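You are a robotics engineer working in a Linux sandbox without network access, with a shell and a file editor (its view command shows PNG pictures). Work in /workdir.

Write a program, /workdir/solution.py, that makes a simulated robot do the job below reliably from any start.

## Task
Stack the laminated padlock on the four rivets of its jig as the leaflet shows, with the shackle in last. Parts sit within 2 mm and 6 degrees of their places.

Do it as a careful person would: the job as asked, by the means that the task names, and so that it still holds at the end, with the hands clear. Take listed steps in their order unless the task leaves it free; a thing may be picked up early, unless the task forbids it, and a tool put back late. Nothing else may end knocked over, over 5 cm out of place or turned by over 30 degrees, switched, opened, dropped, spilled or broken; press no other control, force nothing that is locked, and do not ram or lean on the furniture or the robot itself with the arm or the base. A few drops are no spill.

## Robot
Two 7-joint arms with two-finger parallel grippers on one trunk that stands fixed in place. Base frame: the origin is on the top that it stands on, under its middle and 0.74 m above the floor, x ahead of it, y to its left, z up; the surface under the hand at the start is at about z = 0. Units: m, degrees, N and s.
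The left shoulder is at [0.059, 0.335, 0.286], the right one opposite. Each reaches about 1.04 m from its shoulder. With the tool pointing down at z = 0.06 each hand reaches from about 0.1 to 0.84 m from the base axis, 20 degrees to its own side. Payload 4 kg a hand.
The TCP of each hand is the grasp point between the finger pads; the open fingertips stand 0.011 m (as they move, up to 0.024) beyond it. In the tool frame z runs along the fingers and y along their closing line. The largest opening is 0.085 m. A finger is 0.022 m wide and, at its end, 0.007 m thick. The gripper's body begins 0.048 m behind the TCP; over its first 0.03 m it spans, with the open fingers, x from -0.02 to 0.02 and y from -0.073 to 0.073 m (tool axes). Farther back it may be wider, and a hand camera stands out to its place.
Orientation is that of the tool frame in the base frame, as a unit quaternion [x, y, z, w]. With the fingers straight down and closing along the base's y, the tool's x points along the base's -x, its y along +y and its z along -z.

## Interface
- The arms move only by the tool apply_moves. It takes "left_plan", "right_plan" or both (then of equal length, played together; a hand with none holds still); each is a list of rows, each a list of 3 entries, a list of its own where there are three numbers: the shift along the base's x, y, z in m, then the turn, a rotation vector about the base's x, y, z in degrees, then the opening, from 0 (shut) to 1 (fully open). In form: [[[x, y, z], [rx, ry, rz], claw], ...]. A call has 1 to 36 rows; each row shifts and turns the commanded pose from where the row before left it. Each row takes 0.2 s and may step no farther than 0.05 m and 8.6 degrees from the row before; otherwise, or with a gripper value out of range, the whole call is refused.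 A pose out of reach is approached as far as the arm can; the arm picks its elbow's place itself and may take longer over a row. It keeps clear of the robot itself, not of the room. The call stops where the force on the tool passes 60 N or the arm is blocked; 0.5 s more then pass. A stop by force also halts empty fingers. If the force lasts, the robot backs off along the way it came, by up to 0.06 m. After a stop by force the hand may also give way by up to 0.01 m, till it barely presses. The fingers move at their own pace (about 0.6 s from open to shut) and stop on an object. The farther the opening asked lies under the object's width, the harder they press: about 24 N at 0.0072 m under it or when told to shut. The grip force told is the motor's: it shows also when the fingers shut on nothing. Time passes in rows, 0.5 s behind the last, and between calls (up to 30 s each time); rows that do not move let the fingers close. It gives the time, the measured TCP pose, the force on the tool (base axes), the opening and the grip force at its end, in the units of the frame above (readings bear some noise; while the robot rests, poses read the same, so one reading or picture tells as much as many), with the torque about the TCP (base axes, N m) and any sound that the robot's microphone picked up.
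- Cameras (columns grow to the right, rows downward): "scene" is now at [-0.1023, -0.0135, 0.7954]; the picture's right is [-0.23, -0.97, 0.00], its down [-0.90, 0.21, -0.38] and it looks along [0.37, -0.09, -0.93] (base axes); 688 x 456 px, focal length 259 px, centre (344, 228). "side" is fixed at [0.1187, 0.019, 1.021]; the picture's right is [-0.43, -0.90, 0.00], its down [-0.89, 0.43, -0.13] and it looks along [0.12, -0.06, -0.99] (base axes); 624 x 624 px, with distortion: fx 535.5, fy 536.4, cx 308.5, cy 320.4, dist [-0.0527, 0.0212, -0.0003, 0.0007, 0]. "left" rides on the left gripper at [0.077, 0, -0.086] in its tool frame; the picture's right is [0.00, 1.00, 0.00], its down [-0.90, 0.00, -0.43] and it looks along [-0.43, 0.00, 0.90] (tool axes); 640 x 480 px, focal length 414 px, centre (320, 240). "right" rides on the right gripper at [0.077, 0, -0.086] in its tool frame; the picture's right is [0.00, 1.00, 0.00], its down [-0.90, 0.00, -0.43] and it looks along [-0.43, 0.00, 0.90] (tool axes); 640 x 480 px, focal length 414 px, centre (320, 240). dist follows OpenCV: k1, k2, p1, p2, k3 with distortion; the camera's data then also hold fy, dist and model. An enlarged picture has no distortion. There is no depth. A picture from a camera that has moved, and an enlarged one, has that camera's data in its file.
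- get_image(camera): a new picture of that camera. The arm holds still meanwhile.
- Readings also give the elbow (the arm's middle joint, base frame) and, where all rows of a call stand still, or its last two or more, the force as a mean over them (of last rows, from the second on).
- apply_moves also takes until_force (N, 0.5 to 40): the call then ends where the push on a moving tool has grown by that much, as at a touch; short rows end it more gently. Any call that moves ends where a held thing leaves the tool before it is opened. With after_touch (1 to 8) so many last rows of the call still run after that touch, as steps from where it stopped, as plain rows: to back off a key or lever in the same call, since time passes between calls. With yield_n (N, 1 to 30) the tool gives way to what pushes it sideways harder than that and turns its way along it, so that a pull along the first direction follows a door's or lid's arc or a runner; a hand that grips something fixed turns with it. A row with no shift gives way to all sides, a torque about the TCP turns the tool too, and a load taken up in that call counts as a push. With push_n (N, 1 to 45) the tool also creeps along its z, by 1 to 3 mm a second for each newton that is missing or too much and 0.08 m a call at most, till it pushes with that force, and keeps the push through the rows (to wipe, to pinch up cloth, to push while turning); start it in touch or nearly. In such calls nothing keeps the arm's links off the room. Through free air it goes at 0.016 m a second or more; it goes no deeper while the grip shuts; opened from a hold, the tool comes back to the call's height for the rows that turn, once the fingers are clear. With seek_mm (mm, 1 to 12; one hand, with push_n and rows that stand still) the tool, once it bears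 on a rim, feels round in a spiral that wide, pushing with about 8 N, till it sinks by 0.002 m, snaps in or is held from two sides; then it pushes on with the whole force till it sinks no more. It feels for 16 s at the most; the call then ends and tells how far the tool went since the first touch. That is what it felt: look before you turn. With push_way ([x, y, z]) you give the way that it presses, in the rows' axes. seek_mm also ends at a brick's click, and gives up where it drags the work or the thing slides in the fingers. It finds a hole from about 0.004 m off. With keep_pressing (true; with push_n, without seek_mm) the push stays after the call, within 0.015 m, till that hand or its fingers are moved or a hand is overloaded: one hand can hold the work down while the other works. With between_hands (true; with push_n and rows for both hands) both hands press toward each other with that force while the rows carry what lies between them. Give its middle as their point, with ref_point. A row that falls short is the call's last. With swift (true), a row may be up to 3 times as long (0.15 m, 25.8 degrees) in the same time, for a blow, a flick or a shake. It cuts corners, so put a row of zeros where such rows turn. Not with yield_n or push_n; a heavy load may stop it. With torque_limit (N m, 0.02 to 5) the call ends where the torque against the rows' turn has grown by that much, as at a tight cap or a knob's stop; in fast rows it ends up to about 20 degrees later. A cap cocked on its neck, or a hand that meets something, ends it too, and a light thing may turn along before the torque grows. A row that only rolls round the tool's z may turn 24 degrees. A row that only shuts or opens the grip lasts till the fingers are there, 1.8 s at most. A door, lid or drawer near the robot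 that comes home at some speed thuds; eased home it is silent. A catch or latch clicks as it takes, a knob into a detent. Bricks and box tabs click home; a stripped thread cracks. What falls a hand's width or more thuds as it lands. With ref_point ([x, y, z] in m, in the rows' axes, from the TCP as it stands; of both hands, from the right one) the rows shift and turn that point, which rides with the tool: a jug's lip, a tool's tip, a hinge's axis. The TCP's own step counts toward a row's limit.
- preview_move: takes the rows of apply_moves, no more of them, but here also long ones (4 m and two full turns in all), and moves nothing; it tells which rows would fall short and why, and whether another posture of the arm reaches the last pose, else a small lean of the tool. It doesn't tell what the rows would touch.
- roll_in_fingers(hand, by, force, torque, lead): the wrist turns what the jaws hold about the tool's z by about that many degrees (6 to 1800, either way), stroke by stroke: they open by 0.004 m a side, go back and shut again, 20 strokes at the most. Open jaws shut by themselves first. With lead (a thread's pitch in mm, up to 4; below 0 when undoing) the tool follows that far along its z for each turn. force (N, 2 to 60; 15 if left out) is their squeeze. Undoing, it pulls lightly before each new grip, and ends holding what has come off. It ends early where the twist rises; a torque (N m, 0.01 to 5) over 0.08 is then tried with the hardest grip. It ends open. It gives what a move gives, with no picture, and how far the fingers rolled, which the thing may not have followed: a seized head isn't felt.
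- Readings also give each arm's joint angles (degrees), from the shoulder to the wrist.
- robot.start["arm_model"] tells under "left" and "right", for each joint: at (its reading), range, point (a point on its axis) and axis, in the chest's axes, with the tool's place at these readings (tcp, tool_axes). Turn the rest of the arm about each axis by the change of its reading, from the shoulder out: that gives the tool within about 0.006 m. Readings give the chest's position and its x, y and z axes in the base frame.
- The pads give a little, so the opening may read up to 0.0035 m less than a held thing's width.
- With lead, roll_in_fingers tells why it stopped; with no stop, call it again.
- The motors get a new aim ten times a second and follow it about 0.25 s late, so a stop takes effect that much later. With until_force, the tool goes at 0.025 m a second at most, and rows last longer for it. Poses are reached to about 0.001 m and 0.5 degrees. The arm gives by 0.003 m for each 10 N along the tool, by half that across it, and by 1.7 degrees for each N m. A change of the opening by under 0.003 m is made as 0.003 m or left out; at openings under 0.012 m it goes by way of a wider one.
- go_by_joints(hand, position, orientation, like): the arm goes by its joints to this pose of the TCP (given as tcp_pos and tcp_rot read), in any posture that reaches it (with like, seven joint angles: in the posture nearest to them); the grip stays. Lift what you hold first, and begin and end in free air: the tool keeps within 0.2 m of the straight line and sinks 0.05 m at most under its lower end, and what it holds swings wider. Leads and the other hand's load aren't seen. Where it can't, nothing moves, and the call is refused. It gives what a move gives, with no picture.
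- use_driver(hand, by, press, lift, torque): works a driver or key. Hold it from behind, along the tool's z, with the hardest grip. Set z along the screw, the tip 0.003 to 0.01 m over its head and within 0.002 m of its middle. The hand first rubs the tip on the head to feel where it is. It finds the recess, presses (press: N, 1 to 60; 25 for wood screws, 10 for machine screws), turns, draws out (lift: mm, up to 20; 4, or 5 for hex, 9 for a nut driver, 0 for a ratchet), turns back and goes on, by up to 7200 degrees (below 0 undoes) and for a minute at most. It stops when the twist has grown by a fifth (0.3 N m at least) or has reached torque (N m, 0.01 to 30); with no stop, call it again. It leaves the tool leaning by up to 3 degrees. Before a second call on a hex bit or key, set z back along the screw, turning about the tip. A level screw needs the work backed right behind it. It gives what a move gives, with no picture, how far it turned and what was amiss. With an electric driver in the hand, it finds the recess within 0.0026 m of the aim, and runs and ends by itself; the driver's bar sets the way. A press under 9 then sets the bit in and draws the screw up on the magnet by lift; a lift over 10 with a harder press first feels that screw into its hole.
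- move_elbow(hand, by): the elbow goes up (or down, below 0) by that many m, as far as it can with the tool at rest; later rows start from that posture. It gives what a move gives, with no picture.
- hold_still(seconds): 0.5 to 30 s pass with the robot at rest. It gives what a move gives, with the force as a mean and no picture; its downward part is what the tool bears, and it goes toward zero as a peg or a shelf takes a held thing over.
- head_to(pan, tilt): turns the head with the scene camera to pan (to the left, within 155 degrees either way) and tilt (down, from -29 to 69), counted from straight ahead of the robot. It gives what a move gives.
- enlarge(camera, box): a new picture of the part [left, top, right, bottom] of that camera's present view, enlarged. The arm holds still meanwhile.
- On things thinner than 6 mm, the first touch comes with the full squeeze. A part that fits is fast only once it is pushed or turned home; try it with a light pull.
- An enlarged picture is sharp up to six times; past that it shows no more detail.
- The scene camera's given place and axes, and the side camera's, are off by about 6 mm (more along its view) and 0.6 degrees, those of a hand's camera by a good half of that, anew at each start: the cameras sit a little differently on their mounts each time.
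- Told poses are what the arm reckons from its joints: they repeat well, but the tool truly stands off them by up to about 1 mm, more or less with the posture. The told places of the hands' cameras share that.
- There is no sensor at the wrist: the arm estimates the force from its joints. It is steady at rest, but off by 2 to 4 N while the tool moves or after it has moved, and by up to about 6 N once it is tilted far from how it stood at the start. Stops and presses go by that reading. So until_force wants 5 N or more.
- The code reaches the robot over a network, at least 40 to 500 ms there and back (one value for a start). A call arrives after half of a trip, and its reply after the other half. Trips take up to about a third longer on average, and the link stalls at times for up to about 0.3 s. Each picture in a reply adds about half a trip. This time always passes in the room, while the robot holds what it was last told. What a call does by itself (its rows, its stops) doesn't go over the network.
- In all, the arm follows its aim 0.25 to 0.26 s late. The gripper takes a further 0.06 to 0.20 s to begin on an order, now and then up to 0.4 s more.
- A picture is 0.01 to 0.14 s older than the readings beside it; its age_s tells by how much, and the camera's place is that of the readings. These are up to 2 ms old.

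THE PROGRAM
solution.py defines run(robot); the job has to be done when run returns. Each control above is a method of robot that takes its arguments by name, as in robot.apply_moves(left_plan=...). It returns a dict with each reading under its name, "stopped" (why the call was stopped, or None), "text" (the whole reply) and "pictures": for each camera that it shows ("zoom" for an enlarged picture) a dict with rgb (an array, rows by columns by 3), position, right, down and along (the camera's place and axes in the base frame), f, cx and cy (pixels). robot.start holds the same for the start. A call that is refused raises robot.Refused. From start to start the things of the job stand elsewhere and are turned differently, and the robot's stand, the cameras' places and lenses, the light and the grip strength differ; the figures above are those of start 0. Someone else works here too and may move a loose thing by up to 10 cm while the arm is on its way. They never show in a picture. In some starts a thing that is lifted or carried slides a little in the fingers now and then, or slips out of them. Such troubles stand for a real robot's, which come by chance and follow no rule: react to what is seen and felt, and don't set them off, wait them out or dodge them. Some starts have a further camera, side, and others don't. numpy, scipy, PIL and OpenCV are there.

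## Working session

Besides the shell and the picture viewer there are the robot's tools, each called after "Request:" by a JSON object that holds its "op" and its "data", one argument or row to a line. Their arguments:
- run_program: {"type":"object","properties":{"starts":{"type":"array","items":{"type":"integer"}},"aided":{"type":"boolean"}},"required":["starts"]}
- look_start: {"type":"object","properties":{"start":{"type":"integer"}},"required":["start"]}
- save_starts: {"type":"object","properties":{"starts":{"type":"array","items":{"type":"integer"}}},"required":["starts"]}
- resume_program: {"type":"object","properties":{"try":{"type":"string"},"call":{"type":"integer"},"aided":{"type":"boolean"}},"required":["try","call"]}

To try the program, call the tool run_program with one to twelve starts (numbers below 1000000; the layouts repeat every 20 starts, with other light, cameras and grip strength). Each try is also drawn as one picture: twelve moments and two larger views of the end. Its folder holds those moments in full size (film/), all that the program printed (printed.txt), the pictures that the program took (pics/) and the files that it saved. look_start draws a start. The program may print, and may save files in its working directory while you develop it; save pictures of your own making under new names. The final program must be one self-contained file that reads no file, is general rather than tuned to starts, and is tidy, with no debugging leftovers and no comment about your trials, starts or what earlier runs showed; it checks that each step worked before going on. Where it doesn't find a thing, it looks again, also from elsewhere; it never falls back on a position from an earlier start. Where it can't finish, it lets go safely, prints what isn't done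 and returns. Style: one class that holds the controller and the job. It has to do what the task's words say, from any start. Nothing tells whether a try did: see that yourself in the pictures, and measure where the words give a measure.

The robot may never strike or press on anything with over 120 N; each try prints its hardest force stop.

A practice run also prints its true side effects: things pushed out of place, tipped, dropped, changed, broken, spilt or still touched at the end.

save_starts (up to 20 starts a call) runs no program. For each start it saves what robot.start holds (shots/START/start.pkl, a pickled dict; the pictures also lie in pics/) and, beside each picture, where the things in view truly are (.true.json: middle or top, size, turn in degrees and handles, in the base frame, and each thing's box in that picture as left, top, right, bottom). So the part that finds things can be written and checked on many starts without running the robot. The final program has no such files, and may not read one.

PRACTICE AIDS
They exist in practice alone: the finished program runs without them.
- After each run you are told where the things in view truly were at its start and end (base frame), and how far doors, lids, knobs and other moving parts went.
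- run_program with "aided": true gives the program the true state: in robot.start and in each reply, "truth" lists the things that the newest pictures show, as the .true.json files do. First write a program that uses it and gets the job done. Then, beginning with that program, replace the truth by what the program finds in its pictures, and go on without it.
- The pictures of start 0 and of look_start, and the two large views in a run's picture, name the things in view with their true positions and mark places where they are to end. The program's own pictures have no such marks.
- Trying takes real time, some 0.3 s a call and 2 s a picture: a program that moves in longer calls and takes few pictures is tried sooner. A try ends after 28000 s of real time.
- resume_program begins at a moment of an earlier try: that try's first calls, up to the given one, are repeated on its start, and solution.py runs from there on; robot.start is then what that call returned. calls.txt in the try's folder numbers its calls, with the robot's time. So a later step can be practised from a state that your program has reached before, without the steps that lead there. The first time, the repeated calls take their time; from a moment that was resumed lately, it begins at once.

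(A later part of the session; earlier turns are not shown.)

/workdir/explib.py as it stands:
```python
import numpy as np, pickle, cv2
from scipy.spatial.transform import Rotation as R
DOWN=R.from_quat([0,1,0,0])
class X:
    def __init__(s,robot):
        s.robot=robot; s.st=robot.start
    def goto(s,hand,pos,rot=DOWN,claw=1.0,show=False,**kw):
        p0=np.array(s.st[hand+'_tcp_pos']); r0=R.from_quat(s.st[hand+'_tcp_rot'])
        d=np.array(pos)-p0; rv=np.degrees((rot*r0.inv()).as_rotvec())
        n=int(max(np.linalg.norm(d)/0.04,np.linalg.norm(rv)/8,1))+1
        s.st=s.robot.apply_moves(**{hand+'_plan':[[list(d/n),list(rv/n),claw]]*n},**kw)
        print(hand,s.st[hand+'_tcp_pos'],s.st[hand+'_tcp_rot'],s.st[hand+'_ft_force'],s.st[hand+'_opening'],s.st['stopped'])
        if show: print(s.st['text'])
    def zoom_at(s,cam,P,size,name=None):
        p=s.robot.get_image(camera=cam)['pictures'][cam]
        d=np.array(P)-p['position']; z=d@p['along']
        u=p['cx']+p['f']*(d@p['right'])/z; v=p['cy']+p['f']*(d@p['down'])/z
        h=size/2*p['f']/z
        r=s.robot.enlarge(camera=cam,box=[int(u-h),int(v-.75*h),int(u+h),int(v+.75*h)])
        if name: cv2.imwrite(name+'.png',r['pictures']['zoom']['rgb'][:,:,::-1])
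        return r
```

View /workdir/pics/m.png

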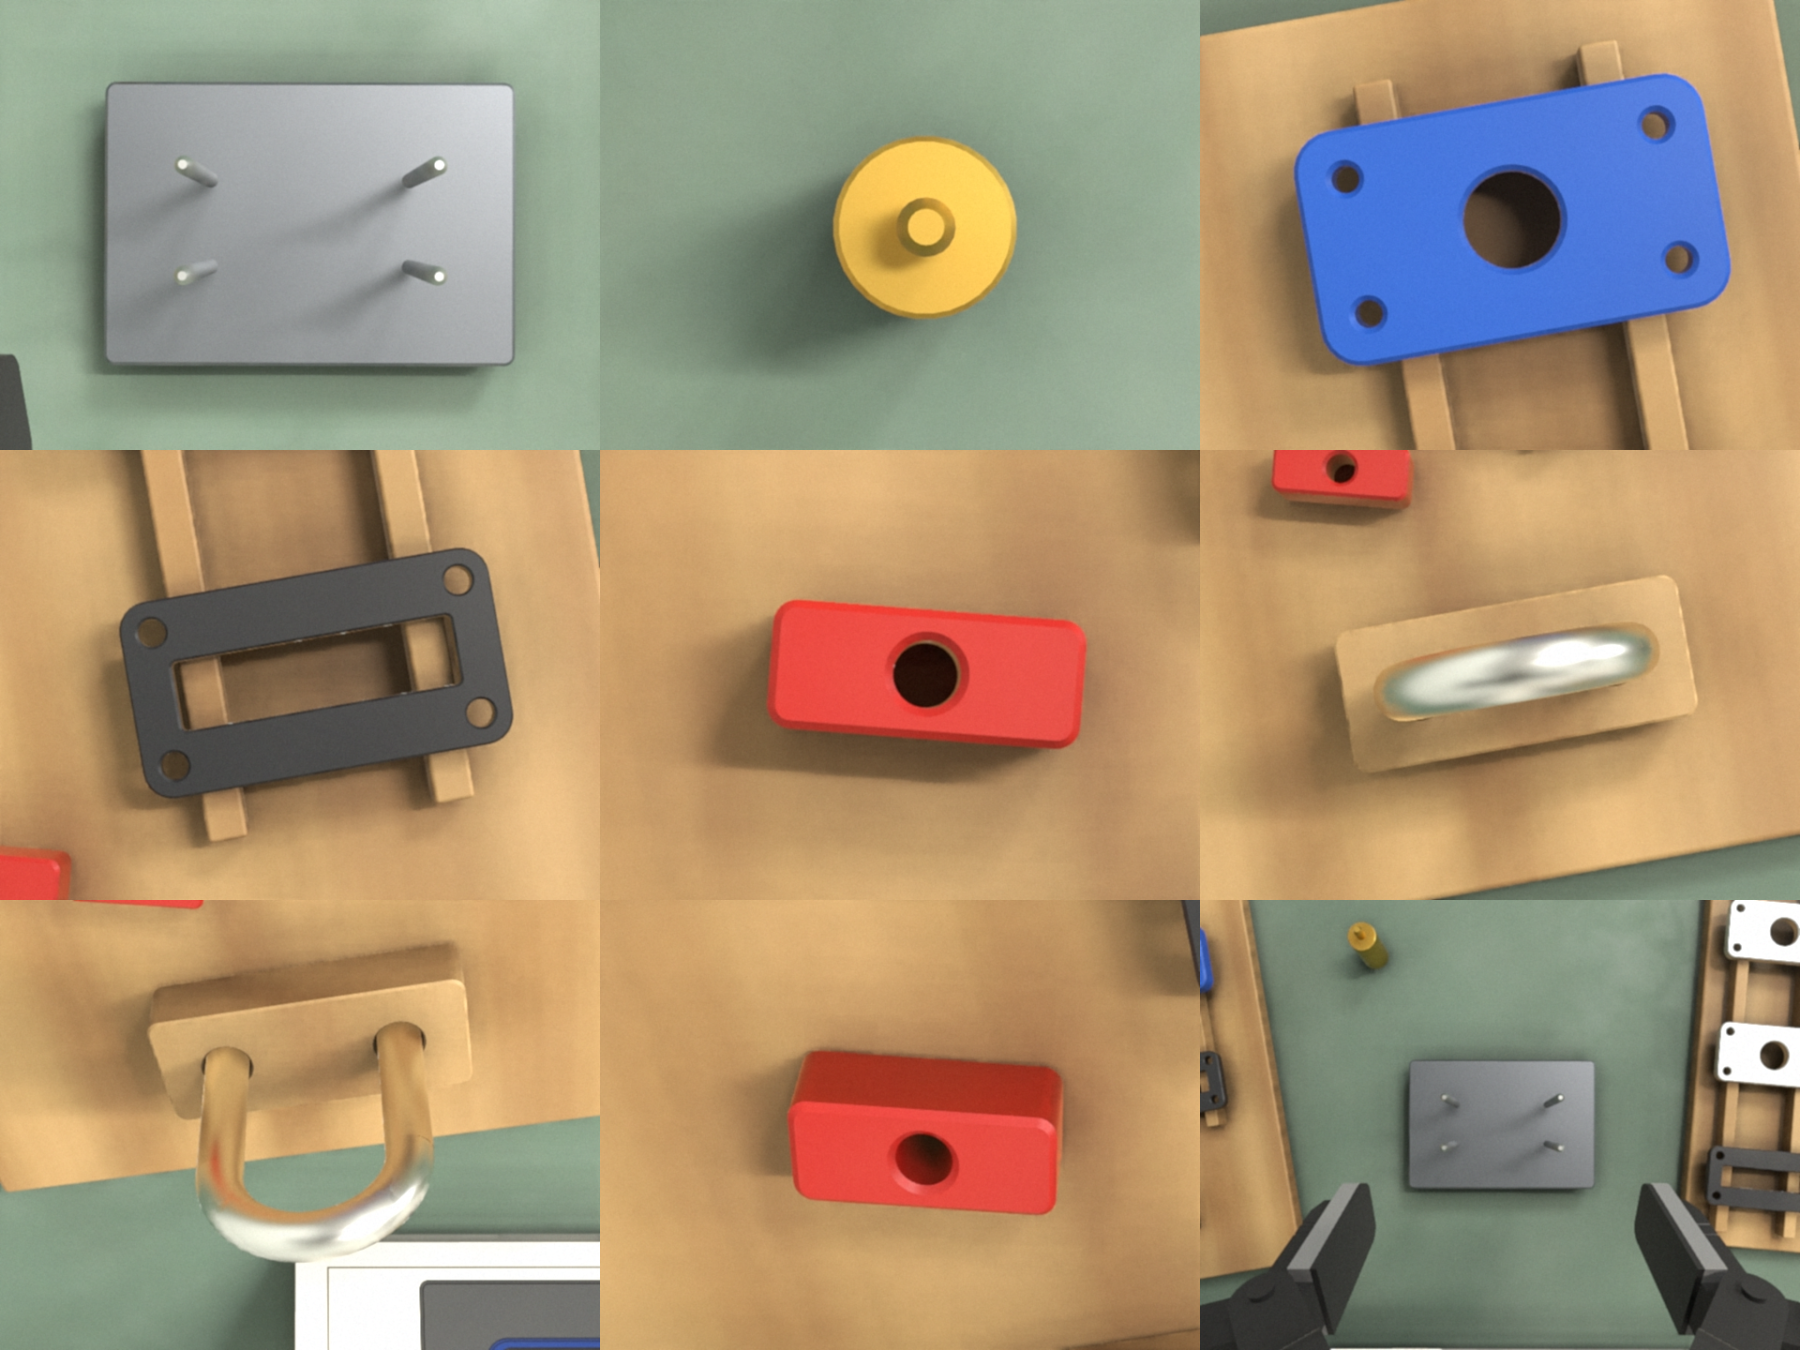

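```bash
cd /workdir; cat > truth.py <<'EOF'
import json,glob,pickle,numpy as np
def things(s):
    th={}
    for f in glob.glob(f'/workdir/shots/{s}/pics/*.true.json'):
        for t in json.load(open(f))['things']:
            th[(t['name'],tuple(t['centre']))]=t
    return list(th.values())
EOF
python3 -c "
from truth import *
for s in range(20):
    out=[]
    for t in things(s):
        if 'board' in t['name'] or 'leaflet' in t['name']: continue
        c=np.array(t['centre'][:2]); dl=np.hypot(*(c-[0.06,0.33])); dr=np.hypot(*(c-[0.06,-0.33]))
        okl=0.25<dl<0.70; okr=0.25<dr<0.70
        if not(okl or okr) or min(dl,dr)<0.16: out.append('%s%s %s L%.2f R%.2f'%('!' if not(okl or okr) else '',t['name'].split()[0],c.tolist(),dl,dr))
    print(s,len(things(s)),'; '.join(out))
"; cat runs/004_start0/calls.txt | tail -5
```

```text
0 16 
1 16 blue [0.173, -0.219] L0.56 R0.16; silver [0.18, 0.318] L0.12 R0.66; gold [0.176, 0.224] L0.16 R0.57
2 16 blue [0.172, -0.218] L0.56 R0.16; silver [0.195, 0.296] L0.14 R0.64
3 16 blue [0.182, -0.236] L0.58 R0.15; silver [0.197, 0.341] L0.14 R0.68; gold [0.182, 0.248] L0.15 R0.59
4 16 !black [0.307, 0.325] L0.25 R0.70; brass [0.202, -0.264] L0.61 R0.16
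5 16 !red [0.265, -0.402] L0.76 R0.22
6 16 
7 16 !brass [0.221, -0.398] L0.75 R0.17
8 16 silver [0.205, 0.317] L0.15 R0.66
9 16 silver [0.184, 0.335] L0.12 R0.68; gold [0.181, 0.241] L0.15 R0.58
10 16 silver [0.186, 0.299] L0.13 R0.64; !brass [0.221, -0.444] L0.79 R0.20
11 16 blue [0.175, -0.239] L0.58 R0.15; silver [0.176, 0.277] L0.13 R0.62
12 16 silver [0.168, 0.309] L0.11 R0.65
13 16 silver [0.167, 0.3] L0.11 R0.64
14 16 silver [0.191, 0.279] L0.14 R0.62
15 16 
16 16 silver [0.2, 0.291] L0.15 R0.64
17 16 
18 16 blue [0.182, -0.314] L0.66 R0.12; !red [0.257, -0.398] L0.75 R0.21
19 16 silver [0.188, 0.308] L0.13 R0.65
22 12.2 s enlarge
23 12.3 s get_image
24 12.4 s enlarge
25 13.3 s apply_moves
26 13.4 s get_image
```

View /workdir/runs/004_start0/film.png

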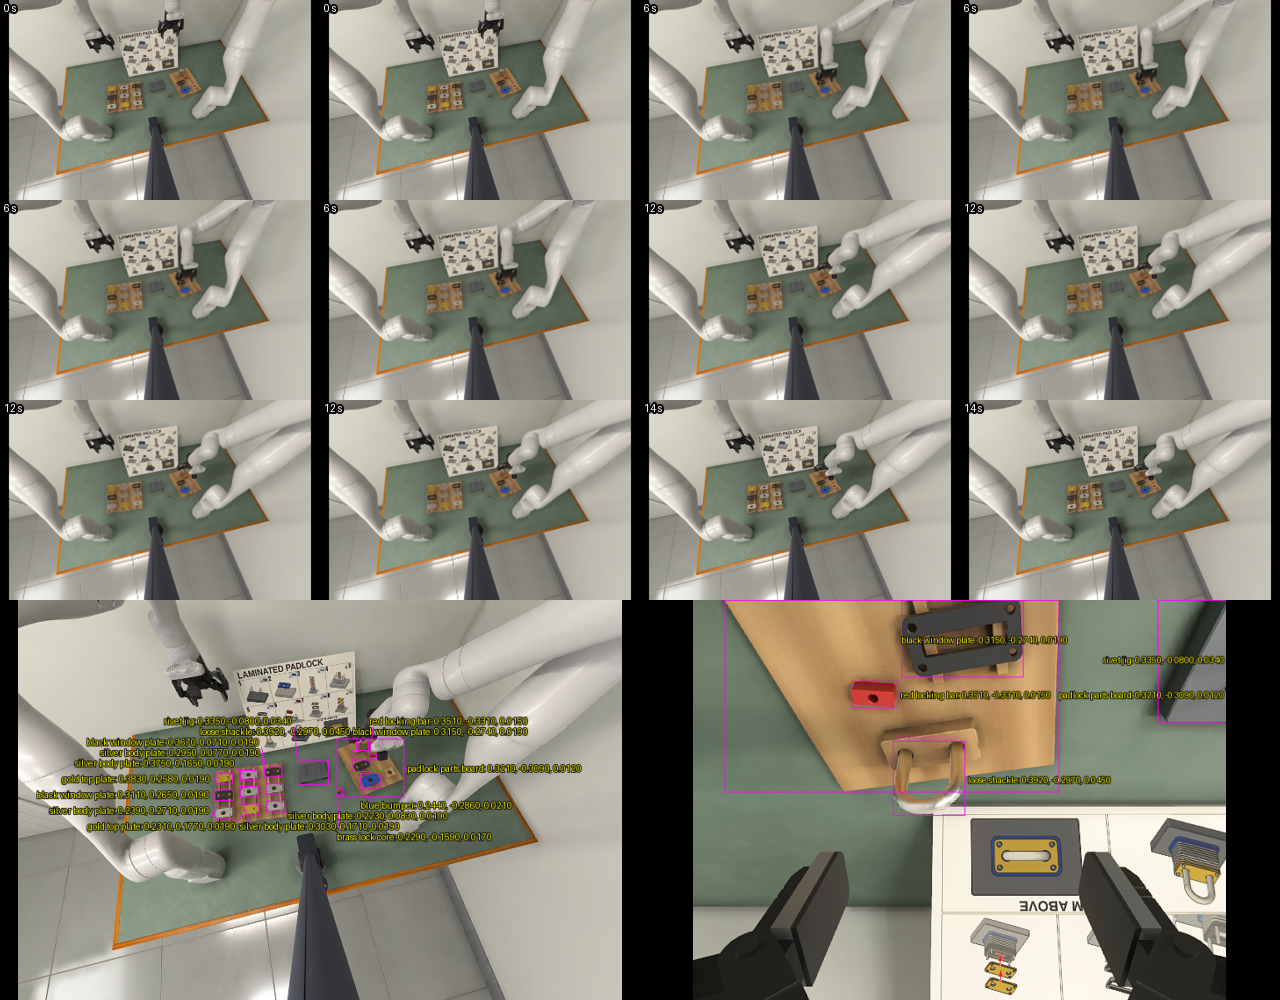

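```bash
cd /workdir; cat explib.py > solution.py; cat >> solution.py <<'EOF'
def run(robot):
    x=X(robot)
    def pv(hand,pos,rot=DOWN):
        p0=np.array(x.st[hand+'_tcp_pos']); r0=R.from_quat(x.st[hand+'_tcp_rot'])
        d=np.array(pos)-p0; rv=np.degrees((rot*r0.inv()).as_rotvec())
        r=robot.preview_move(**{hand+'_plan':[[[d[0],d[1],0],list(rv),1.0],[[0,0,d[2]],[0,0,0],1.0]]})
        print('PV',hand,pos,np.round(rv), {k:v for k,v in r.items() if k!='truth'})
    Z=lambda a:R.from_euler('z',a,degrees=True)*DOWN
    x.goto('left',[0.42,0.45,0.35])
    x.goto('right',[0.33,-0.1,0.3])
    pv('right',[0.285,-0.03,0.04])
    pv('right',[0.168,0.309,0.035])
    pv('right',[0.168,0.309,0.035],Z(90))
    pv('right',[0.168,0.309,0.035],Z(-90))
    pv('right',[0.168,0.309,0.035],Z(179))
    pv('right',[0.179,-0.217,0.035])
    pv('right',[0.233,-0.301,0.035])
    pv('right',[0.31,0.325,0.035])
    pv('right',[0.35,0.325,0.035])
    pv('left',[0.168,0.309,0.035])
    # small steps
    for i in range(6):
        r=robot.apply_moves(right_plan=[[[0,0,0],[0,0,0],1.0]]); print('zero',r['right_tcp_pos'],r['right_tcp_rot'],r['clock'])
    for i in range(6):
        r=robot.apply_moves(right_plan=[[[0.0003,0,0],[0,0,0.1],1.0]]); print('step',r['right_tcp_pos'],r['right_tcp_rot'],r['clock'])
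    r=robot.hold_still(seconds=1); print(r['right_tcp_pos'],r['right_tcp_rot'],r['clock'])
    r=robot.get_image(camera='right'); print({k:v for k,v in r.items() if k not in('truth','pictures')}); print({k:v for k,v in r['pictures']['right'].items() if k!='rgb'})
    r=robot.enlarge(camera='right',box=[200.5,200,300.5,275]); print(r['text']);print({k:v for k,v in r['pictures']['zoom'].items() if k!='rgb'})
    r=robot.enlarge(camera='right',box=[200,200,400,250]); print(r['text']);print({k:v for k,v in r['pictures']['zoom'].items() if k!='rgb'})
EOF
```

```text
(no output)
```

Request:
{"op": "run_program", "data": {
  "starts": [12],
  "aided": true
}}

```text
start 12: the program ran to its end; ended at 22 s after 28 calls; force stops 0; side effects: none; picture: runs/005_start12/film.png
truly, at the start (base frame, m): blue bumper middle [0.179, -0.217, 0.021], turned -93.0 degrees; silver body plate middle [0.194, 0.123, 0.019], turned -82.0 degrees; silver body plate middle [0.324, 0.235, 0.019], turned -82.0 degrees; silver body plate middle [0.168, 0.309, 0.019], turned -82.0 degrees; silver body plate middle [0.265, 0.133, 0.019], turned -82.0 degrees; silver body plate middle [0.252, 0.226, 0.019], turned -82.0 degrees; black window plate middle [0.336, 0.142, 0.019], turned -82.0 degrees; black window plate middle [0.24, 0.319, 0.019], turned -82.0 degrees; black window plate middle [0.251, -0.221, 0.019], turned -93.0 degrees; gold top plate middle [0.181, 0.216, 0.019], turned -82.0 degrees; gold top plate middle [0.311, 0.329, 0.019], turned -82.0 degrees; brass lock core middle [0.212, -0.008, 0.017], turned -36.0 degrees; red locking bar middle [0.233, -0.301, 0.015], turned -84.0 degrees; loose shackle middle [0.321, -0.26, 0.045], turned -93.0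 degrees; laminated padlock leaflet middle [0.506, -0.006, 0.133], turned -89.0 degrees; rivet jig middle [0.285, -0.03, 0.034], turned -90.0 degrees
truly, at the end (base frame, m): blue bumper middle [0.179, -0.217, 0.021], turned -93.0 degrees; silver body plate middle [0.194, 0.123, 0.019], turned -82.0 degrees; silver body plate middle [0.324, 0.235, 0.019], turned -82.0 degrees; silver body plate middle [0.168, 0.309, 0.019], turned -82.0 degrees; silver body plate middle [0.265, 0.133, 0.019], turned -82.0 degrees; silver body plate middle [0.252, 0.226, 0.019], turned -82.0 degrees; black window plate middle [0.336, 0.142, 0.019], turned -82.0 degrees; black window plate middle [0.24, 0.319, 0.019], turned -82.0 degrees; black window plate middle [0.251, -0.221, 0.019], turned -93.0 degrees; gold top plate middle [0.181, 0.216, 0.019], turned -82.0 degrees; gold top plate middle [0.311, 0.329, 0.019], turned -82.0 degrees; brass lock core middle [0.212, -0.008, 0.017], turned -36.0 degrees; red locking bar middle [0.233, -0.301, 0.015], turned -84.0 degrees; loose shackle middle [0.321, -0.26, 0.045], turned -93.0 degrees; laminated padlock leaflet middle [0.506, -0.006, 0.133], turned -89.0 degrees; rivet jig middle [0.285, -0.03, 0.034], turned -90.0 degrees
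d would fall short: row 1, 2 (row 1: joint 4 at its end (1 is at the shoulder); short by 0.061 m and 0.0 degrees; another posture of the arm reaches the last pose)', 'right hand would fall short': 'row 1, 2 (row 1: joint 4 at its end (1 is at the shoulder); short by 0.061 m and 0.0 degrees; another posture of the arm reaches the last pose)', 'pictures': {}}
PV left [0.168, 0.309, 0.035] [0. 0. 0.] {'stopped': None, 'text': "left hand would fall short: row 2 (row 2: the arm would meet the robot's body; short by 0.228 m and 0.0 degrees; no clear posture reaches the last pose from here; it does with the tool turned by [0.0, 30.0, 0.0] degrees about the base axes)", 'left hand would fall short': "row 2 (row 2: the arm would meet the robot's body; short by 0.228 m and 0.0 degrees; no clear posture reaches the last pose from here; it does with the tool turned by [0.0, 30.0, 0.0] degrees about the base axes)", 'pictures': {}}
zero [0.3299, -0.1002, 0.3] [0.0, 1.0, 0.0, 0.0] 8.0
zero [0.3299, -0.1002, 0.3] [0.0, 1.0, 0.0, 0.0] 8.9
zero [0.3299, -0.1002, 0.3] [0.0, 1.0, 0.0, 0.0] 9.9
zero [0.3299, -0.1002, 0.3] [0.0, 1.0, 0.0, 0.0] 10.9
zero [0.3299, -0.1002, 0.3] [0.0, 1.0, 0.0, 0.0] 11.9
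zero [0.3299, -0.1002, 0.3] [0.0, 1.0, 0.0, 0.0] 12.8
step [0.3299, -0.1002, 0.3] [0.0, 1.0, 0.0, 0.0] 13.8
step [0.331, -0.1001, 0.2999] [0.0, 1.0, 0.0, 0.0] 14.9
step [0.3309, -0.1001, 0.2999] [0.0, 1.0, 0.0, 0.0] 15.8
step [0.3309, -0.1001, 0.2999] [-0.004, 1.0, 0.0, 0.0] 16.8
step [0.3309, -0.1001, 0.2999] [-0.004, 1.0, 0.0, 0.0] 17.8
step [0.3322, -0.1001, 0.2997] [-0.004, 1.0, 0.0, 0.0] 18.8
[0.3321, -0.1001, 0.2997] [-0.004, 1.0, 0.0, 0.0] 20.6
{'stopped': None, 'text': 'taken', 'taken': ''}
{'position': array([ 0.2554, -0.1005,  0.3859]), 'right': array([-0.0076,  1.    ,  0.0011]), 'down': array([0.9027, 0.0064, 0.4302]), 'along': array([ 0.4302,  0.0042, -0.9028]), 'f': 414.5, 'cx': 320.0, 'cy': 240.0, 'age_s': 0.039}
6.40 times; it has an f, cx and cy of its own
{'position': array([ 0.2554, -0.1005,  0.3859]), 'right': array([-0.0076,  1.    ,  0.0011]), 'down': array([0.9027, 0.0064, 0.4302]), 'along': array([ 0.4302,  0.0042, -0.9028]), 'f': 2653.0, 'cx': 764.8, 'cy': 256.0, 'age_s': 0.048}
3.20 times; it has an f, cx and cy of its own
{'position': array([ 0.2554, -0.1005,  0.3859]), 'right': array([-0.0076,  1.    ,  0.0011]), 'down': array([0.9027, 0.0064, 0.4302]), 'along': array([ 0.4302,  0.0042, -0.9028]), 'f': 1326.5, 'cx': 384.0, 'cy': 288.0, 'age_s': 0.043}
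```

```bash
cd /workdir; cat runs/005*/printed.txt | cut -c1-700
```

```text
left [0.4206, 0.45, 0.3503] [0.0, 1.0, 0.0, 0.001] [-1.1, 2.0, -0.9] 0.0851 None
right [0.3299, -0.1002, 0.3] [0.0, 1.0, 0.0, 0.001] [0.1, -1.4, 0.0] 0.0851 None
PV right [0.285, -0.03, 0.04] [0. 0. 0.] {'stopped': None, 'text': 'every row is in reach', 'every row is in reach': '', 'pictures': {}}
PV right [0.168, 0.309, 0.035] [0. 0. 0.] {'stopped': None, 'text': 'right hand would fall short: row 2 (row 2: the arm would meet the other arm; short by 0.232 m and 0.0 degrees; no clear posture reaches the last pose from here; it does with the tool turned by [21.0, 21.0, 0.0] degrees about the base axes)', 'right hand would fall short': 'row 2 (row 2: the arm would meet the other arm; short by 0.232 m and 0.0 degrees; no clear posture reaches the last pose from here; it does with the tool turned by [21.0, 21.0, 0.0] degrees about the base axes)', 'pictures': {}}
PV right [0.168, 0.309, 0.035] [-0.  0. 90.] {'stopped': None, 'text': 'right hand would fall short: row 1, 2 (row 1: the arm would meet the other arm; short by 0.024 m and 5.0 degrees; no clear posture reaches the last pose from here; it does with the tool turned by [21.0, 21.0, 0.0] degrees about the base axes)', 'right hand would fall short': 'row 1, 2 (row 1: the arm would meet the other arm; short by 0.024 m and 5.0 degrees; no clear posture reaches the last pose from here; it does with the tool turned by [21.0, 21.0, 0.0] degrees about the base axes)', 'pictures': {}}
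PV right [0.168, 0.309, 0.035] [  0.   0. -90.] {'stopped': None, 'text': 'right hand would fall short: row 1, 2 (row 1: the arm would meet the other arm; short by 0.019 m and 4.0 degrees; no clear posture reaches the last pose from here; it does with the tool turned by [21.0, 21.0, 0.0] degrees about the base axes)', 'right hand would fall short': 'row 1, 2 (row 1: the arm would meet the other arm; short by 0.019 m and 4.0 degrees; no clear posture reaches the last pose from here; it does with the tool turned by [21.0, 21.0, 0.0] degrees about the base axes)', 'pictures': {}}
PV right [0.168, 0.309, 0.035] [ -0.   0. 179.] {'stopped': None, 'text': 'right hand would fall short: row 1, 2 (row 1: joint 6, 7 at its end (1 is at the shoulder); short by 0.161 m and 66.0 degrees; no clear posture reaches the last pose from here; it does with the tool turned by [15.0, 0.0, 0.0] degrees about the base axes)', 'right hand would fall short': 'row 1, 2 (row 1: joint 6, 7 at its end (1 is at the shoulder); short by 0.161 m and 66.0 degrees; no clear posture reaches the last pose from here; it does with the tool turned by [15.0, 0.0, 0.0] degrees about the base axes)', 'pictures': {}}
PV right [0.179, -0.217, 0.035] [0. 0. 0.] {'stopped': None, 'text': 'right hand would fall short: row 2 (row 2: joint 4 at its end (1 is at the shoulder); short by 0.109 m and 0.0 degrees; no clear posture reaches the last pose from here; it does with the tool turned by [-15.0, 0.0, 0.0] degrees about the base axes)', 'right hand would fall short': 'row 2 (row 2: joint 4 at its end (1 is at the shoulder); short by 0.109 m and 0.0 degrees; no clear posture reaches the last pose from here; it does with the tool turned by [-15.0, 0.0, 0.0] degrees about the base axes)', 'pictures': {}}
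PV right [0.233, -0.301, 0.035] [0. 0. 0.] {'stopped': None, 'text': 'right hand would fall short: row 2 (row 2: joint 4 at its end (1 is at the shoulder); short by 0.105 m and 0.0 degrees; no clear posture reaches the last pose from here; it does with the tool turned by [-11.0, 11.0, 0.0] degrees about the base axes)', 'right hand would fall short': 'row 2 (row 2: joint 4 at its end (1 is at the shoulder); short by 0.105 m and 0.0 degrees; no clear posture reaches the last pose from here; it does with the tool turned by [-11.0, 11.0, 0.0] degrees about the base axes)', 'pictures': {}}
PV right [0.31, 0.325, 0.035] [0. 0. 0.] {'stopped': None, 'text': 'right hand would fall short: row 1, 2 (row 1: joint 4 at its end (1 is at the shoulder); short by 0.045 m and 0.0 degrees; another posture of the arm reaches the last pose)', 'right hand would fall short': 'row 1, 2 (row 1: joint 4 at its end (1 is at the shoulder); short by 0.045 m and 0.0 degrees; another posture of the arm reaches the last pose)', 'pictures': {}}
PV right [0.35, 0.325, 0.035] [0. 0. 0.] {'stopped': None, 'text': 'right hand would fall short: row 1, 2 (row 1: joint 4 at its end (1 is at the shoulder); short by 0.061 m and 0.0 degrees; another posture of the arm reaches the last pose)', 'right hand would fall short': 'row 1, 2 (row 1: joint 4 at its end (1 is at the shoulder); short by 0.061 m and 0.0 degrees; another posture of the arm reaches the last pose)', 'pictures': {}}
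PV left [0.168, 0.309, 0.035] [0. 0. 0.] {'stopped': None, 'text': "left hand would fall short: row 2 (row 2: the arm would meet the robot's body; short by 0.228 m and 0.0 degrees; no clear posture reaches the last pose from here; it does with the tool turned by [0.0, 30.0, 0.0] degrees about the base axes)", 'left hand would fall short': "row 2 (row 2: the arm would meet the robot's body; short by 0.228 m and 0.0 degrees; no clear posture reaches the last pose from here; it does with the tool turned by [0.0, 30.0, 0.0] degrees about the base axes)", 'pictures': {}}
zero [0.3299, -0.1002, 0.3] [0.0, 1.0, 0.0, 0.0] 8.0
zero [0.3299, -0.1002, 0.3] [0.0, 1.0, 0.0, 0.0] 8.9
zero [0.3299, -0.1002, 0.3] [0.0, 1.0, 0.0, 0.0] 9.9
zero [0.3299, -0.1002, 0.3] [0.0, 1.0, 0.0, 0.0] 10.9
zero [0.3299, -0.1002, 0.3] [0.0, 1.0, 0.0, 0.0] 11.9
zero [0.3299, -0.1002, 0.3] [0.0, 1.0, 0.0, 0.0] 12.8
step [0.3299, -0.1002, 0.3] [0.0, 1.0, 0.0, 0.0] 13.8
step [0.331, -0.1001, 0.2999] [0.0, 1.0, 0.0, 0.0] 14.9
step [0.3309, -0.1001, 0.2999] [0.0, 1.0, 0.0, 0.0] 15.8
step [0.3309, -0.1001, 0.2999] [-0.004, 1.0, 0.0, 0.0] 16.8
step [0.3309, -0.1001, 0.2999] [-0.004, 1.0, 0.0, 0.0] 17.8
step [0.3322, -0.1001, 0.2997] [-0.004, 1.0, 0.0, 0.0] 18.8
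[0.3321, -0.1001, 0.2997] [-0.004, 1.0, 0.0, 0.0] 20.6
{'stopped': None, 'text': 'taken', 'taken': ''}
{'position': array([ 0.2554, -0.1005,  0.3859]), 'right': array([-0.0076,  1.    ,  0.0011]), 'down': array([0.9027, 0.0064, 0.4302]), 'along': array([ 0.4302,  0.0042, -0.9028]), 'f': 414.5, 'cx': 320.0, 'cy': 240.0, 'age_s': 0.039}
6.40 times; it has an f, cx and cy of its own
{'position': array([ 0.2554, -0.1005,  0.3859]), 'right': array([-0.0076,  1.    ,  0.0011]), 'down': array([0.9027, 0.0064, 0.4302]), 'along': array([ 0.4302,  0.0042, -0.9028]), 'f': 2653.0, 'cx': 764.8, 'cy': 256.0, 'age_s': 0.048}
3.20 times; it has an f, cx and cy of its own
{'position': array([ 0.2554, -0.1005,  0.3859]), 'right': array([-0.0076,  1.    ,  0.0011]), 'down': array([0.9027, 0.0064, 0.4302]), 'along': array([ 0.4302,  0.0042, -0.9028]), 'f': 1326.5, 'cx': 384.0, 'cy': 288.0, 'age_s': 0.043}
```

```bash
cd /workdir; cat > rect0.py <<'EOF'
import pickle,numpy as np,cv2
def rect(p,x0=-0.4,x1=0.9,y0=-1.2,y1=1.2,res=0.005):
    X,Y=np.meshgrid(np.arange(x1,x0,-res),np.arange(y1,y0,-res),indexing='ij')
    d=np.stack([X,Y,0*X],-1)-p['position']
    z=d@p['along']; a=d@p['right']/z; b=d@p['down']/z
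    u=p['cx']+p['f']*a; v=p['cy']+p['f']*b
    u[z<0]=-1
    return cv2.remap(p['rgb'],u.astype('f4'),v.astype('f4'),cv2.INTER_LINEAR)
ims=[]
for s in range(20):
    st=pickle.load(open(f'shots/{s}/start.pkl','rb'))
    a=rect(st['pictures']['scene']); b=rect(st['pictures']['side'])
    m=a.sum(2)==0; a[m]=b[m]
    a=np.ascontiguousarray(a[:,:,::-1])
    for y in (-0.8,-0.6,0.6,0.8): cv2.line(a,(int((1.2-y)/.005),0),(int((1.2-y)/.005),260),(0,0,255),1)
    cv2.line(a,(0,180),(480,180),(255,0,0),1)
    cv2.putText(a,str(s),(5,20),0,0.7,(0,255,255),2)
    ims.append(a)
cv2.imwrite('pics/m.png',np.vstack([np.hstack(ims[i:i+4]) for i in range(0,20,4)]))
EOF
python3 rect0.py
cat explib.py > solution.py; cat >> solution.py <<'EOF'
def run(robot):
    x=X(robot)
    def pv(hand,pos,rot=DOWN,yaw=0,tilt=0):
        p0=np.array(x.st[hand+'_tcp_pos']); r0=R.from_quat(x.st[hand+'_tcp_rot'])
        d=np.array(pos)-p0
        rows=[[[0,0,0],[0,0,yaw],0.9],[[d[0],d[1],0],[0,0,0],0.9],[[0,0,d[2]],list(R.from_euler('z',yaw,degrees=True).apply([0,tilt,0])),0.9]]
        r=robot.preview_move(**{hand+'_plan':rows})
        print('PV',hand,pos,yaw,tilt,r['text'])
    Z=lambda a:R.from_euler('z',a,degrees=True)*DOWN
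    x.goto('left',[0.36,0.5,0.30],Z(30))
    x.goto('left',[0.06,0.68,0.25],Z(90),show=True)
    x.goto('right',[0.33,-0.1,0.3])
    x.goto('right',[0.28,0.15,0.13],show=True)
    for yaw in (8,98,-82,-172,188):
        for tilt in (0,10,-10):
            pv('right',[0.168,0.309,0.035],yaw=yaw,tilt=tilt)
    pv('right',[0.2,0.291,0.035])
    pv('right',[0.22,0.291,0.035])
    pv('right',[0.24,0.319,0.035])
    pv('right',[0.181,0.216,0.035])
    pv('right',[0.311,0.329,0.035])
    pv('right',[0.33,0.329,0.035])
    pv('right',[0.153,-0.081,0.035])
    pv('right',[0.168,-0.003,0.035])
    robot.get_image(camera='side')
EOF
```

```text
(no output)
```

View /workdir/pics/m.png

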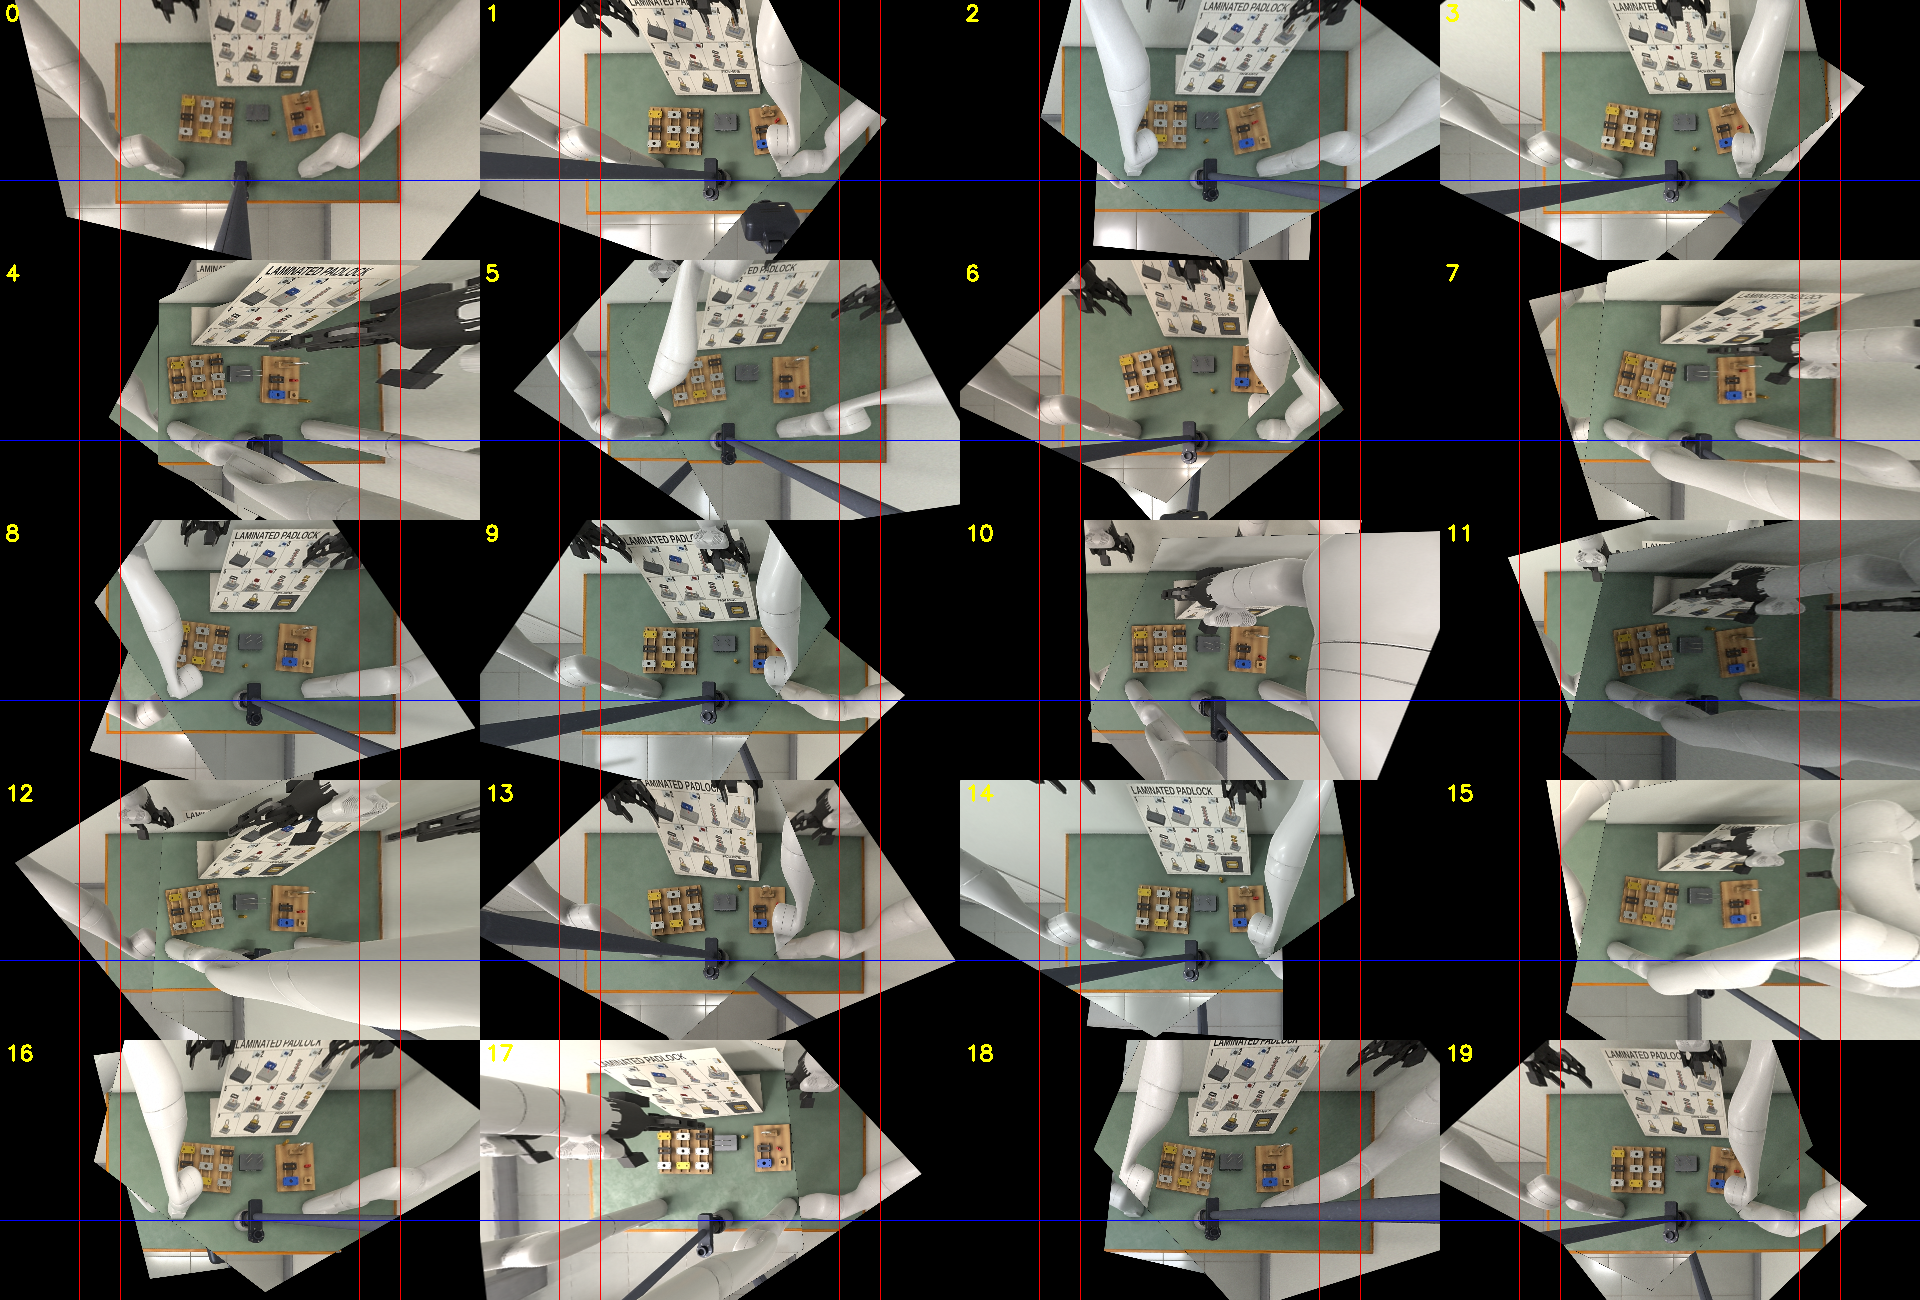

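Request:
{"op": "run_program", "data": {
  "starts": [12],
  "aided": true
}}

```text
start 12: the program ran to its end; ended at 17 s after 28 calls; force stops 0; side effects: none; picture: runs/006_start12/film.png
truly, at the start (base frame, m): blue bumper middle [0.179, -0.217, 0.021], turned -93.0 degrees; silver body plate middle [0.194, 0.123, 0.019], turned -82.0 degrees; silver body plate middle [0.324, 0.235, 0.019], turned -82.0 degrees; silver body plate middle [0.168, 0.309, 0.019], turned -82.0 degrees; silver body plate middle [0.265, 0.133, 0.019], turned -82.0 degrees; silver body plate middle [0.252, 0.226, 0.019], turned -82.0 degrees; black window plate middle [0.336, 0.142, 0.019], turned -82.0 degrees; black window plate middle [0.24, 0.319, 0.019], turned -82.0 degrees; black window plate middle [0.251, -0.221, 0.019], turned -93.0 degrees; gold top plate middle [0.181, 0.216, 0.019], turned -82.0 degrees; gold top plate middle [0.311, 0.329, 0.019], turned -82.0 degrees; brass lock core middle [0.212, -0.008, 0.017], turned -36.0 degrees; red locking bar middle [0.233, -0.301, 0.015], turned -84.0 degrees; loose shackle middle [0.321, -0.26, 0.045], turned -93.0 degrees; laminated padlock leaflet middle [0.506, -0.006, 0.133], turned -89.0 degrees; rivet jig middle [0.285, -0.03, 0.034], turned -90.0 degrees
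truly, at the end (base frame, m): blue bumper middle [0.179, -0.217, 0.021], turned -93.0 degrees; silver body plate middle [0.194, 0.123, 0.019], turned -82.0 degrees; silver body plate middle [0.324, 0.235, 0.019], turned -82.0 degrees; silver body plate middle [0.168, 0.309, 0.019], turned -82.0 degrees; silver body plate middle [0.265, 0.133, 0.019], turned -82.0 degrees; silver body plate middle [0.252, 0.226, 0.019], turned -82.0 degrees; black window plate middle [0.336, 0.142, 0.019], turned -82.0 degrees; black window plate middle [0.24, 0.319, 0.019], turned -82.0 degrees; black window plate middle [0.251, -0.221, 0.019], turned -93.0 degrees; gold top plate middle [0.181, 0.216, 0.019], turned -82.0 degrees; gold top plate middle [0.311, 0.329, 0.019], turned -82.0 degrees; brass lock core middle [0.212, -0.008, 0.017], turned -36.0 degrees; red locking bar middle [0.233, -0.301, 0.015], turned -84.0 degrees; loose shackle middle [0.321, -0.26, 0.045], turned -93.0 degrees; plate board middle [0.252, 0.226, 0.009], turned -82.0 degrees; rivet jig middle [0.285, -0.03, 0.034], turned -90.0 degrees
309, 0.035] -82 -10 right hand would fall short: row 2, 3 (row 2: the arm would meet the other arm; short by 0.018 m and 0.0 degrees; no clear posture reaches the last pose from here; it does with the tool turned by [18.0, 24.0, -4.0] degrees about the base axes)
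PV right [0.168, 0.309, 0.035] -172 0 right hand would fall short: row 2, 3 (row 2: the arm would meet the other arm; short by 0.005 m and 0.0 degrees; no clear posture reaches the last pose from here; it does with the tool turned by [15.0, 2.0, 0.0] degrees about the base axes)
PV right [0.168, 0.309, 0.035] -172 10 right hand would fall short: row 2, 3 (row 2: the arm would meet the other arm; short by 0.005 m and 0.0 degrees; no clear posture reaches the last pose from here; it does with the tool turned by [15.0, 2.0, 3.0] degrees about the base axes)
PV right [0.168, 0.309, 0.035] -172 -10 right hand would fall short: row 2 (row 2: the arm would meet the other arm; short by 0.005 m and 0.0 degrees; another posture of the arm reaches the last pose)
PV right [0.168, 0.309, 0.035] 188 0 right hand would fall short: row 1, 2, 3 (row 1: joint 7 at its end (1 is at the shoulder); short by 0.001 m and 75.0 degrees; no clear posture reaches the last pose from here; it does with the tool turned by [15.0, 2.0, 0.0] degrees about the base axes)
PV right [0.168, 0.309, 0.035] 188 10 right hand would fall short: row 1, 2, 3 (row 1: joint 7 at its end (1 is at the shoulder); short by 0.001 m and 75.0 degrees; no clear posture reaches the last pose from here; it does with the tool turned by [15.0, 2.0, 3.0] degrees about the base axes)
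PV right [0.168, 0.309, 0.035] 188 -10 right hand would fall short: row 1, 2, 3 (row 1: joint 7 at its end (1 is at the shoulder); short by 0.001 m and 75.0 degrees; another posture of the arm reaches the last pose)
PV right [0.2, 0.291, 0.035] 0 0 right hand would fall short: row 2, 3 (row 2: the arm would meet the other arm; short by 0.004 m and 0.0 degrees; no clear posture reaches the last pose from here; it does with the tool turned by [0.0, 15.0, 0.0] degrees about the base axes)
PV right [0.22, 0.291, 0.035] 0 0 every row is in reach
PV right [0.24, 0.319, 0.035] 0 0 every row is in reach
PV right [0.181, 0.216, 0.035] 0 0 every row is in reach
PV right [0.311, 0.329, 0.035] 0 0 every row is in reach
PV right [0.33, 0.329, 0.035] 0 0 every row is in reach
PV right [0.153, -0.081, 0.035] 0 0 every row is in reach
PV right [0.168, -0.003, 0.035] 0 0 every row is in reach
```

```bash
cd /workdir; cat runs/006*/printed.txt | grep -v "force\|torque\|opening\|chest" | sed 's/right hand would fall short//; s/the last pose//g' | cut -c1-260
```

```text
left [0.3597, 0.5006, 0.2993] [-0.26, 0.966, 0.0, 0.001] [0.1, -0.2, -2.0] 0.0851 None
left [0.0611, 0.6793, 0.2502] [-0.706, 0.708, -0.002, 0.001] [-1.4, 0.9, -0.8] 0.0851 None
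clock: 5.5
left_tcp_pos: [0.0611, 0.6793, 0.2502]
left_tcp_rot: [-0.706, 0.708, -0.002, 0.001]
left_joint angles: [-124.5, 13.3, -41.5, 106.2, 9.5, 64.2, 169.8]
left_elbow: [0.002, 0.403, 0.696]
right_tcp_pos: [0.4347, -0.1491, 0.307]
right_tcp_rot: [0.0, 1.0, 0.0, 0.0]
right_joint angles: [-3.4, 19.8, -40.7, 87.5, 13.0, 77.5, 141.6]
right_elbow: [0.198, -0.3449, 0.6832]
left joints allow a turn about the tool's z of: [70.0, -360.0]
right [0.3296, -0.1003, 0.3006] [0.0, 1.0, -0.001, 0.002] [-0.8, 1.6, 1.6] 0.0851 None
right [0.2806, 0.1497, 0.1312] [0.0, 1.0, 0.001, 0.0] [-1.4, 1.5, -0.1] 0.0851 None
clock: 10.0
left_tcp_pos: [0.0611, 0.6793, 0.2502]
left_tcp_rot: [-0.706, 0.708, -0.002, 0.001]
left_joint angles: [-124.5, 13.3, -41.5, 106.2, 9.5, 64.2, 169.8]
left_elbow: [0.002, 0.403, 0.696]
right_tcp_pos: [0.2806, 0.1497, 0.1312]
right_tcp_rot: [0.0, 1.0, 0.001, 0.0]
right_joint angles: [44.9, 44.6, -36.3, 83.3, 28.2, 61.4, 93.0]
right_elbow: [0.2719, -0.1282, 0.5881]
right joints allow a turn about the tool's z of: [330.0, -100.0]
PV right [0.168, 0.309, 0.035] 8 0 : row 2, 3 (row 2: the arm would meet the other arm; short by 0.038 m and 0.0 degrees; no clear posture reaches  from here; it does with the tool turned by [18.0, 24.0, 0.0] degrees about the base axes)
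PV right [0.168, 0.309, 0.035] 8 10 : row 2, 3 (row 2: the arm would meet the other arm; short by 0.038 m and 0.0 degrees; no clear posture reaches  from here; it does with the tool turned by [9.0, 12.0, -2.0] degrees about the base axes)
PV right [0.168, 0.309, 0.035] 8 -10 : row 2, 3 (row 2: the arm would meet the other arm; short by 0.038 m and 0.0 degrees; no clear posture reaches  from here; it does with the tool turned by [18.0, 24.0, 4.0] degrees about the base axes)
PV right [0.168, 0.309, 0.035] 98 0 : row 2, 3 (row 2: the arm would meet the robot's body; short by 0.02 m and 0.0 degrees; no clear posture reaches  from here; it does with the tool turned by [18.0, 24.0, 0.0] degrees about the base axes)
PV right [0.168, 0.309, 0.035] 98 10 : row 2, 3 (row 2: the arm would meet the robot's body; short by 0.02 m and 0.0 degrees; no clear posture reaches  from here; it does with the tool turned by [18.0, 24.0, -4.0] degrees about the base axes)
PV right [0.168, 0.309, 0.035] 98 -10 : row 2, 3 (row 2: the arm would meet the robot's body; short by 0.02 m and 0.0 degrees; no clear posture reaches  from here; it does with the tool turned by [9.0, 12.0, 2.0] degrees about the base axes)
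PV right [0.168, 0.309, 0.035] -82 0 : row 2, 3 (row 2: the arm would meet the other arm; short by 0.018 m and 0.0 degrees; no clear posture reaches  from here; it does with the tool turned by [18.0, 24.0, 0.0] degrees about the base axes)
PV right [0.168, 0.309, 0.035] -82 10 : row 2, 3 (row 2: the arm would meet the other arm; short by 0.018 m and 0.0 degrees; no clear posture reaches  from here; it does with the tool turned by [9.0, 12.0, 2.0] degrees about the base axes)
PV right [0.168, 0.309, 0.035] -82 -10 : row 2, 3 (row 2: the arm would meet the other arm; short by 0.018 m and 0.0 degrees; no clear posture reaches  from here; it does with the tool turned by [18.0, 24.0, -4.0] degrees about the base axes)
PV right [0.168, 0.309, 0.035] -172 0 : row 2, 3 (row 2: the arm would meet the other arm; short by 0.005 m and 0.0 degrees; no clear posture reaches  from here; it does with the tool turned by [15.0, 2.0, 0.0] degrees about the base axes)
PV right [0.168, 0.309, 0.035] -172 10 : row 2, 3 (row 2: the arm would meet the other arm; short by 0.005 m and 0.0 degrees; no clear posture reaches  from here; it does with the tool turned by [15.0, 2.0, 3.0] degrees about the base axes)
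PV right [0.168, 0.309, 0.035] -172 -10 : row 2 (row 2: the arm would meet the other arm; short by 0.005 m and 0.0 degrees; another posture of the arm reaches )
PV right [0.168, 0.309, 0.035] 188 0 : row 1, 2, 3 (row 1: joint 7 at its end (1 is at the shoulder); short by 0.001 m and 75.0 degrees; no clear posture reaches  from here; it does with the tool turned by [15.0, 2.0, 0.0] degrees about the base axes)
PV right [0.168, 0.309, 0.035] 188 10 : row 1, 2, 3 (row 1: joint 7 at its end (1 is at the shoulder); short by 0.001 m and 75.0 degrees; no clear posture reaches  from here; it does with the tool turned by [15.0, 2.0, 3.0] degrees about the base axes)
PV right [0.168, 0.309, 0.035] 188 -10 : row 1, 2, 3 (row 1: joint 7 at its end (1 is at the shoulder); short by 0.001 m and 75.0 degrees; another posture of the arm reaches )
PV right [0.2, 0.291, 0.035] 0 0 : row 2, 3 (row 2: the arm would meet the other arm; short by 0.004 m and 0.0 degrees; no clear posture reaches  from here; it does with the tool turned by [0.0, 15.0, 0.0] degrees about the base axes)
PV right [0.22, 0.291, 0.035] 0 0 every row is in reach
PV right [0.24, 0.319, 0.035] 0 0 every row is in reach
PV right [0.181, 0.216, 0.035] 0 0 every row is in reach
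PV right [0.311, 0.329, 0.035] 0 0 every row is in reach
PV right [0.33, 0.329, 0.035] 0 0 every row is in reach
PV right [0.153, -0.081, 0.035] 0 0 every row is in reach
PV right [0.168, -0.003, 0.035] 0 0 every row is in reach
```

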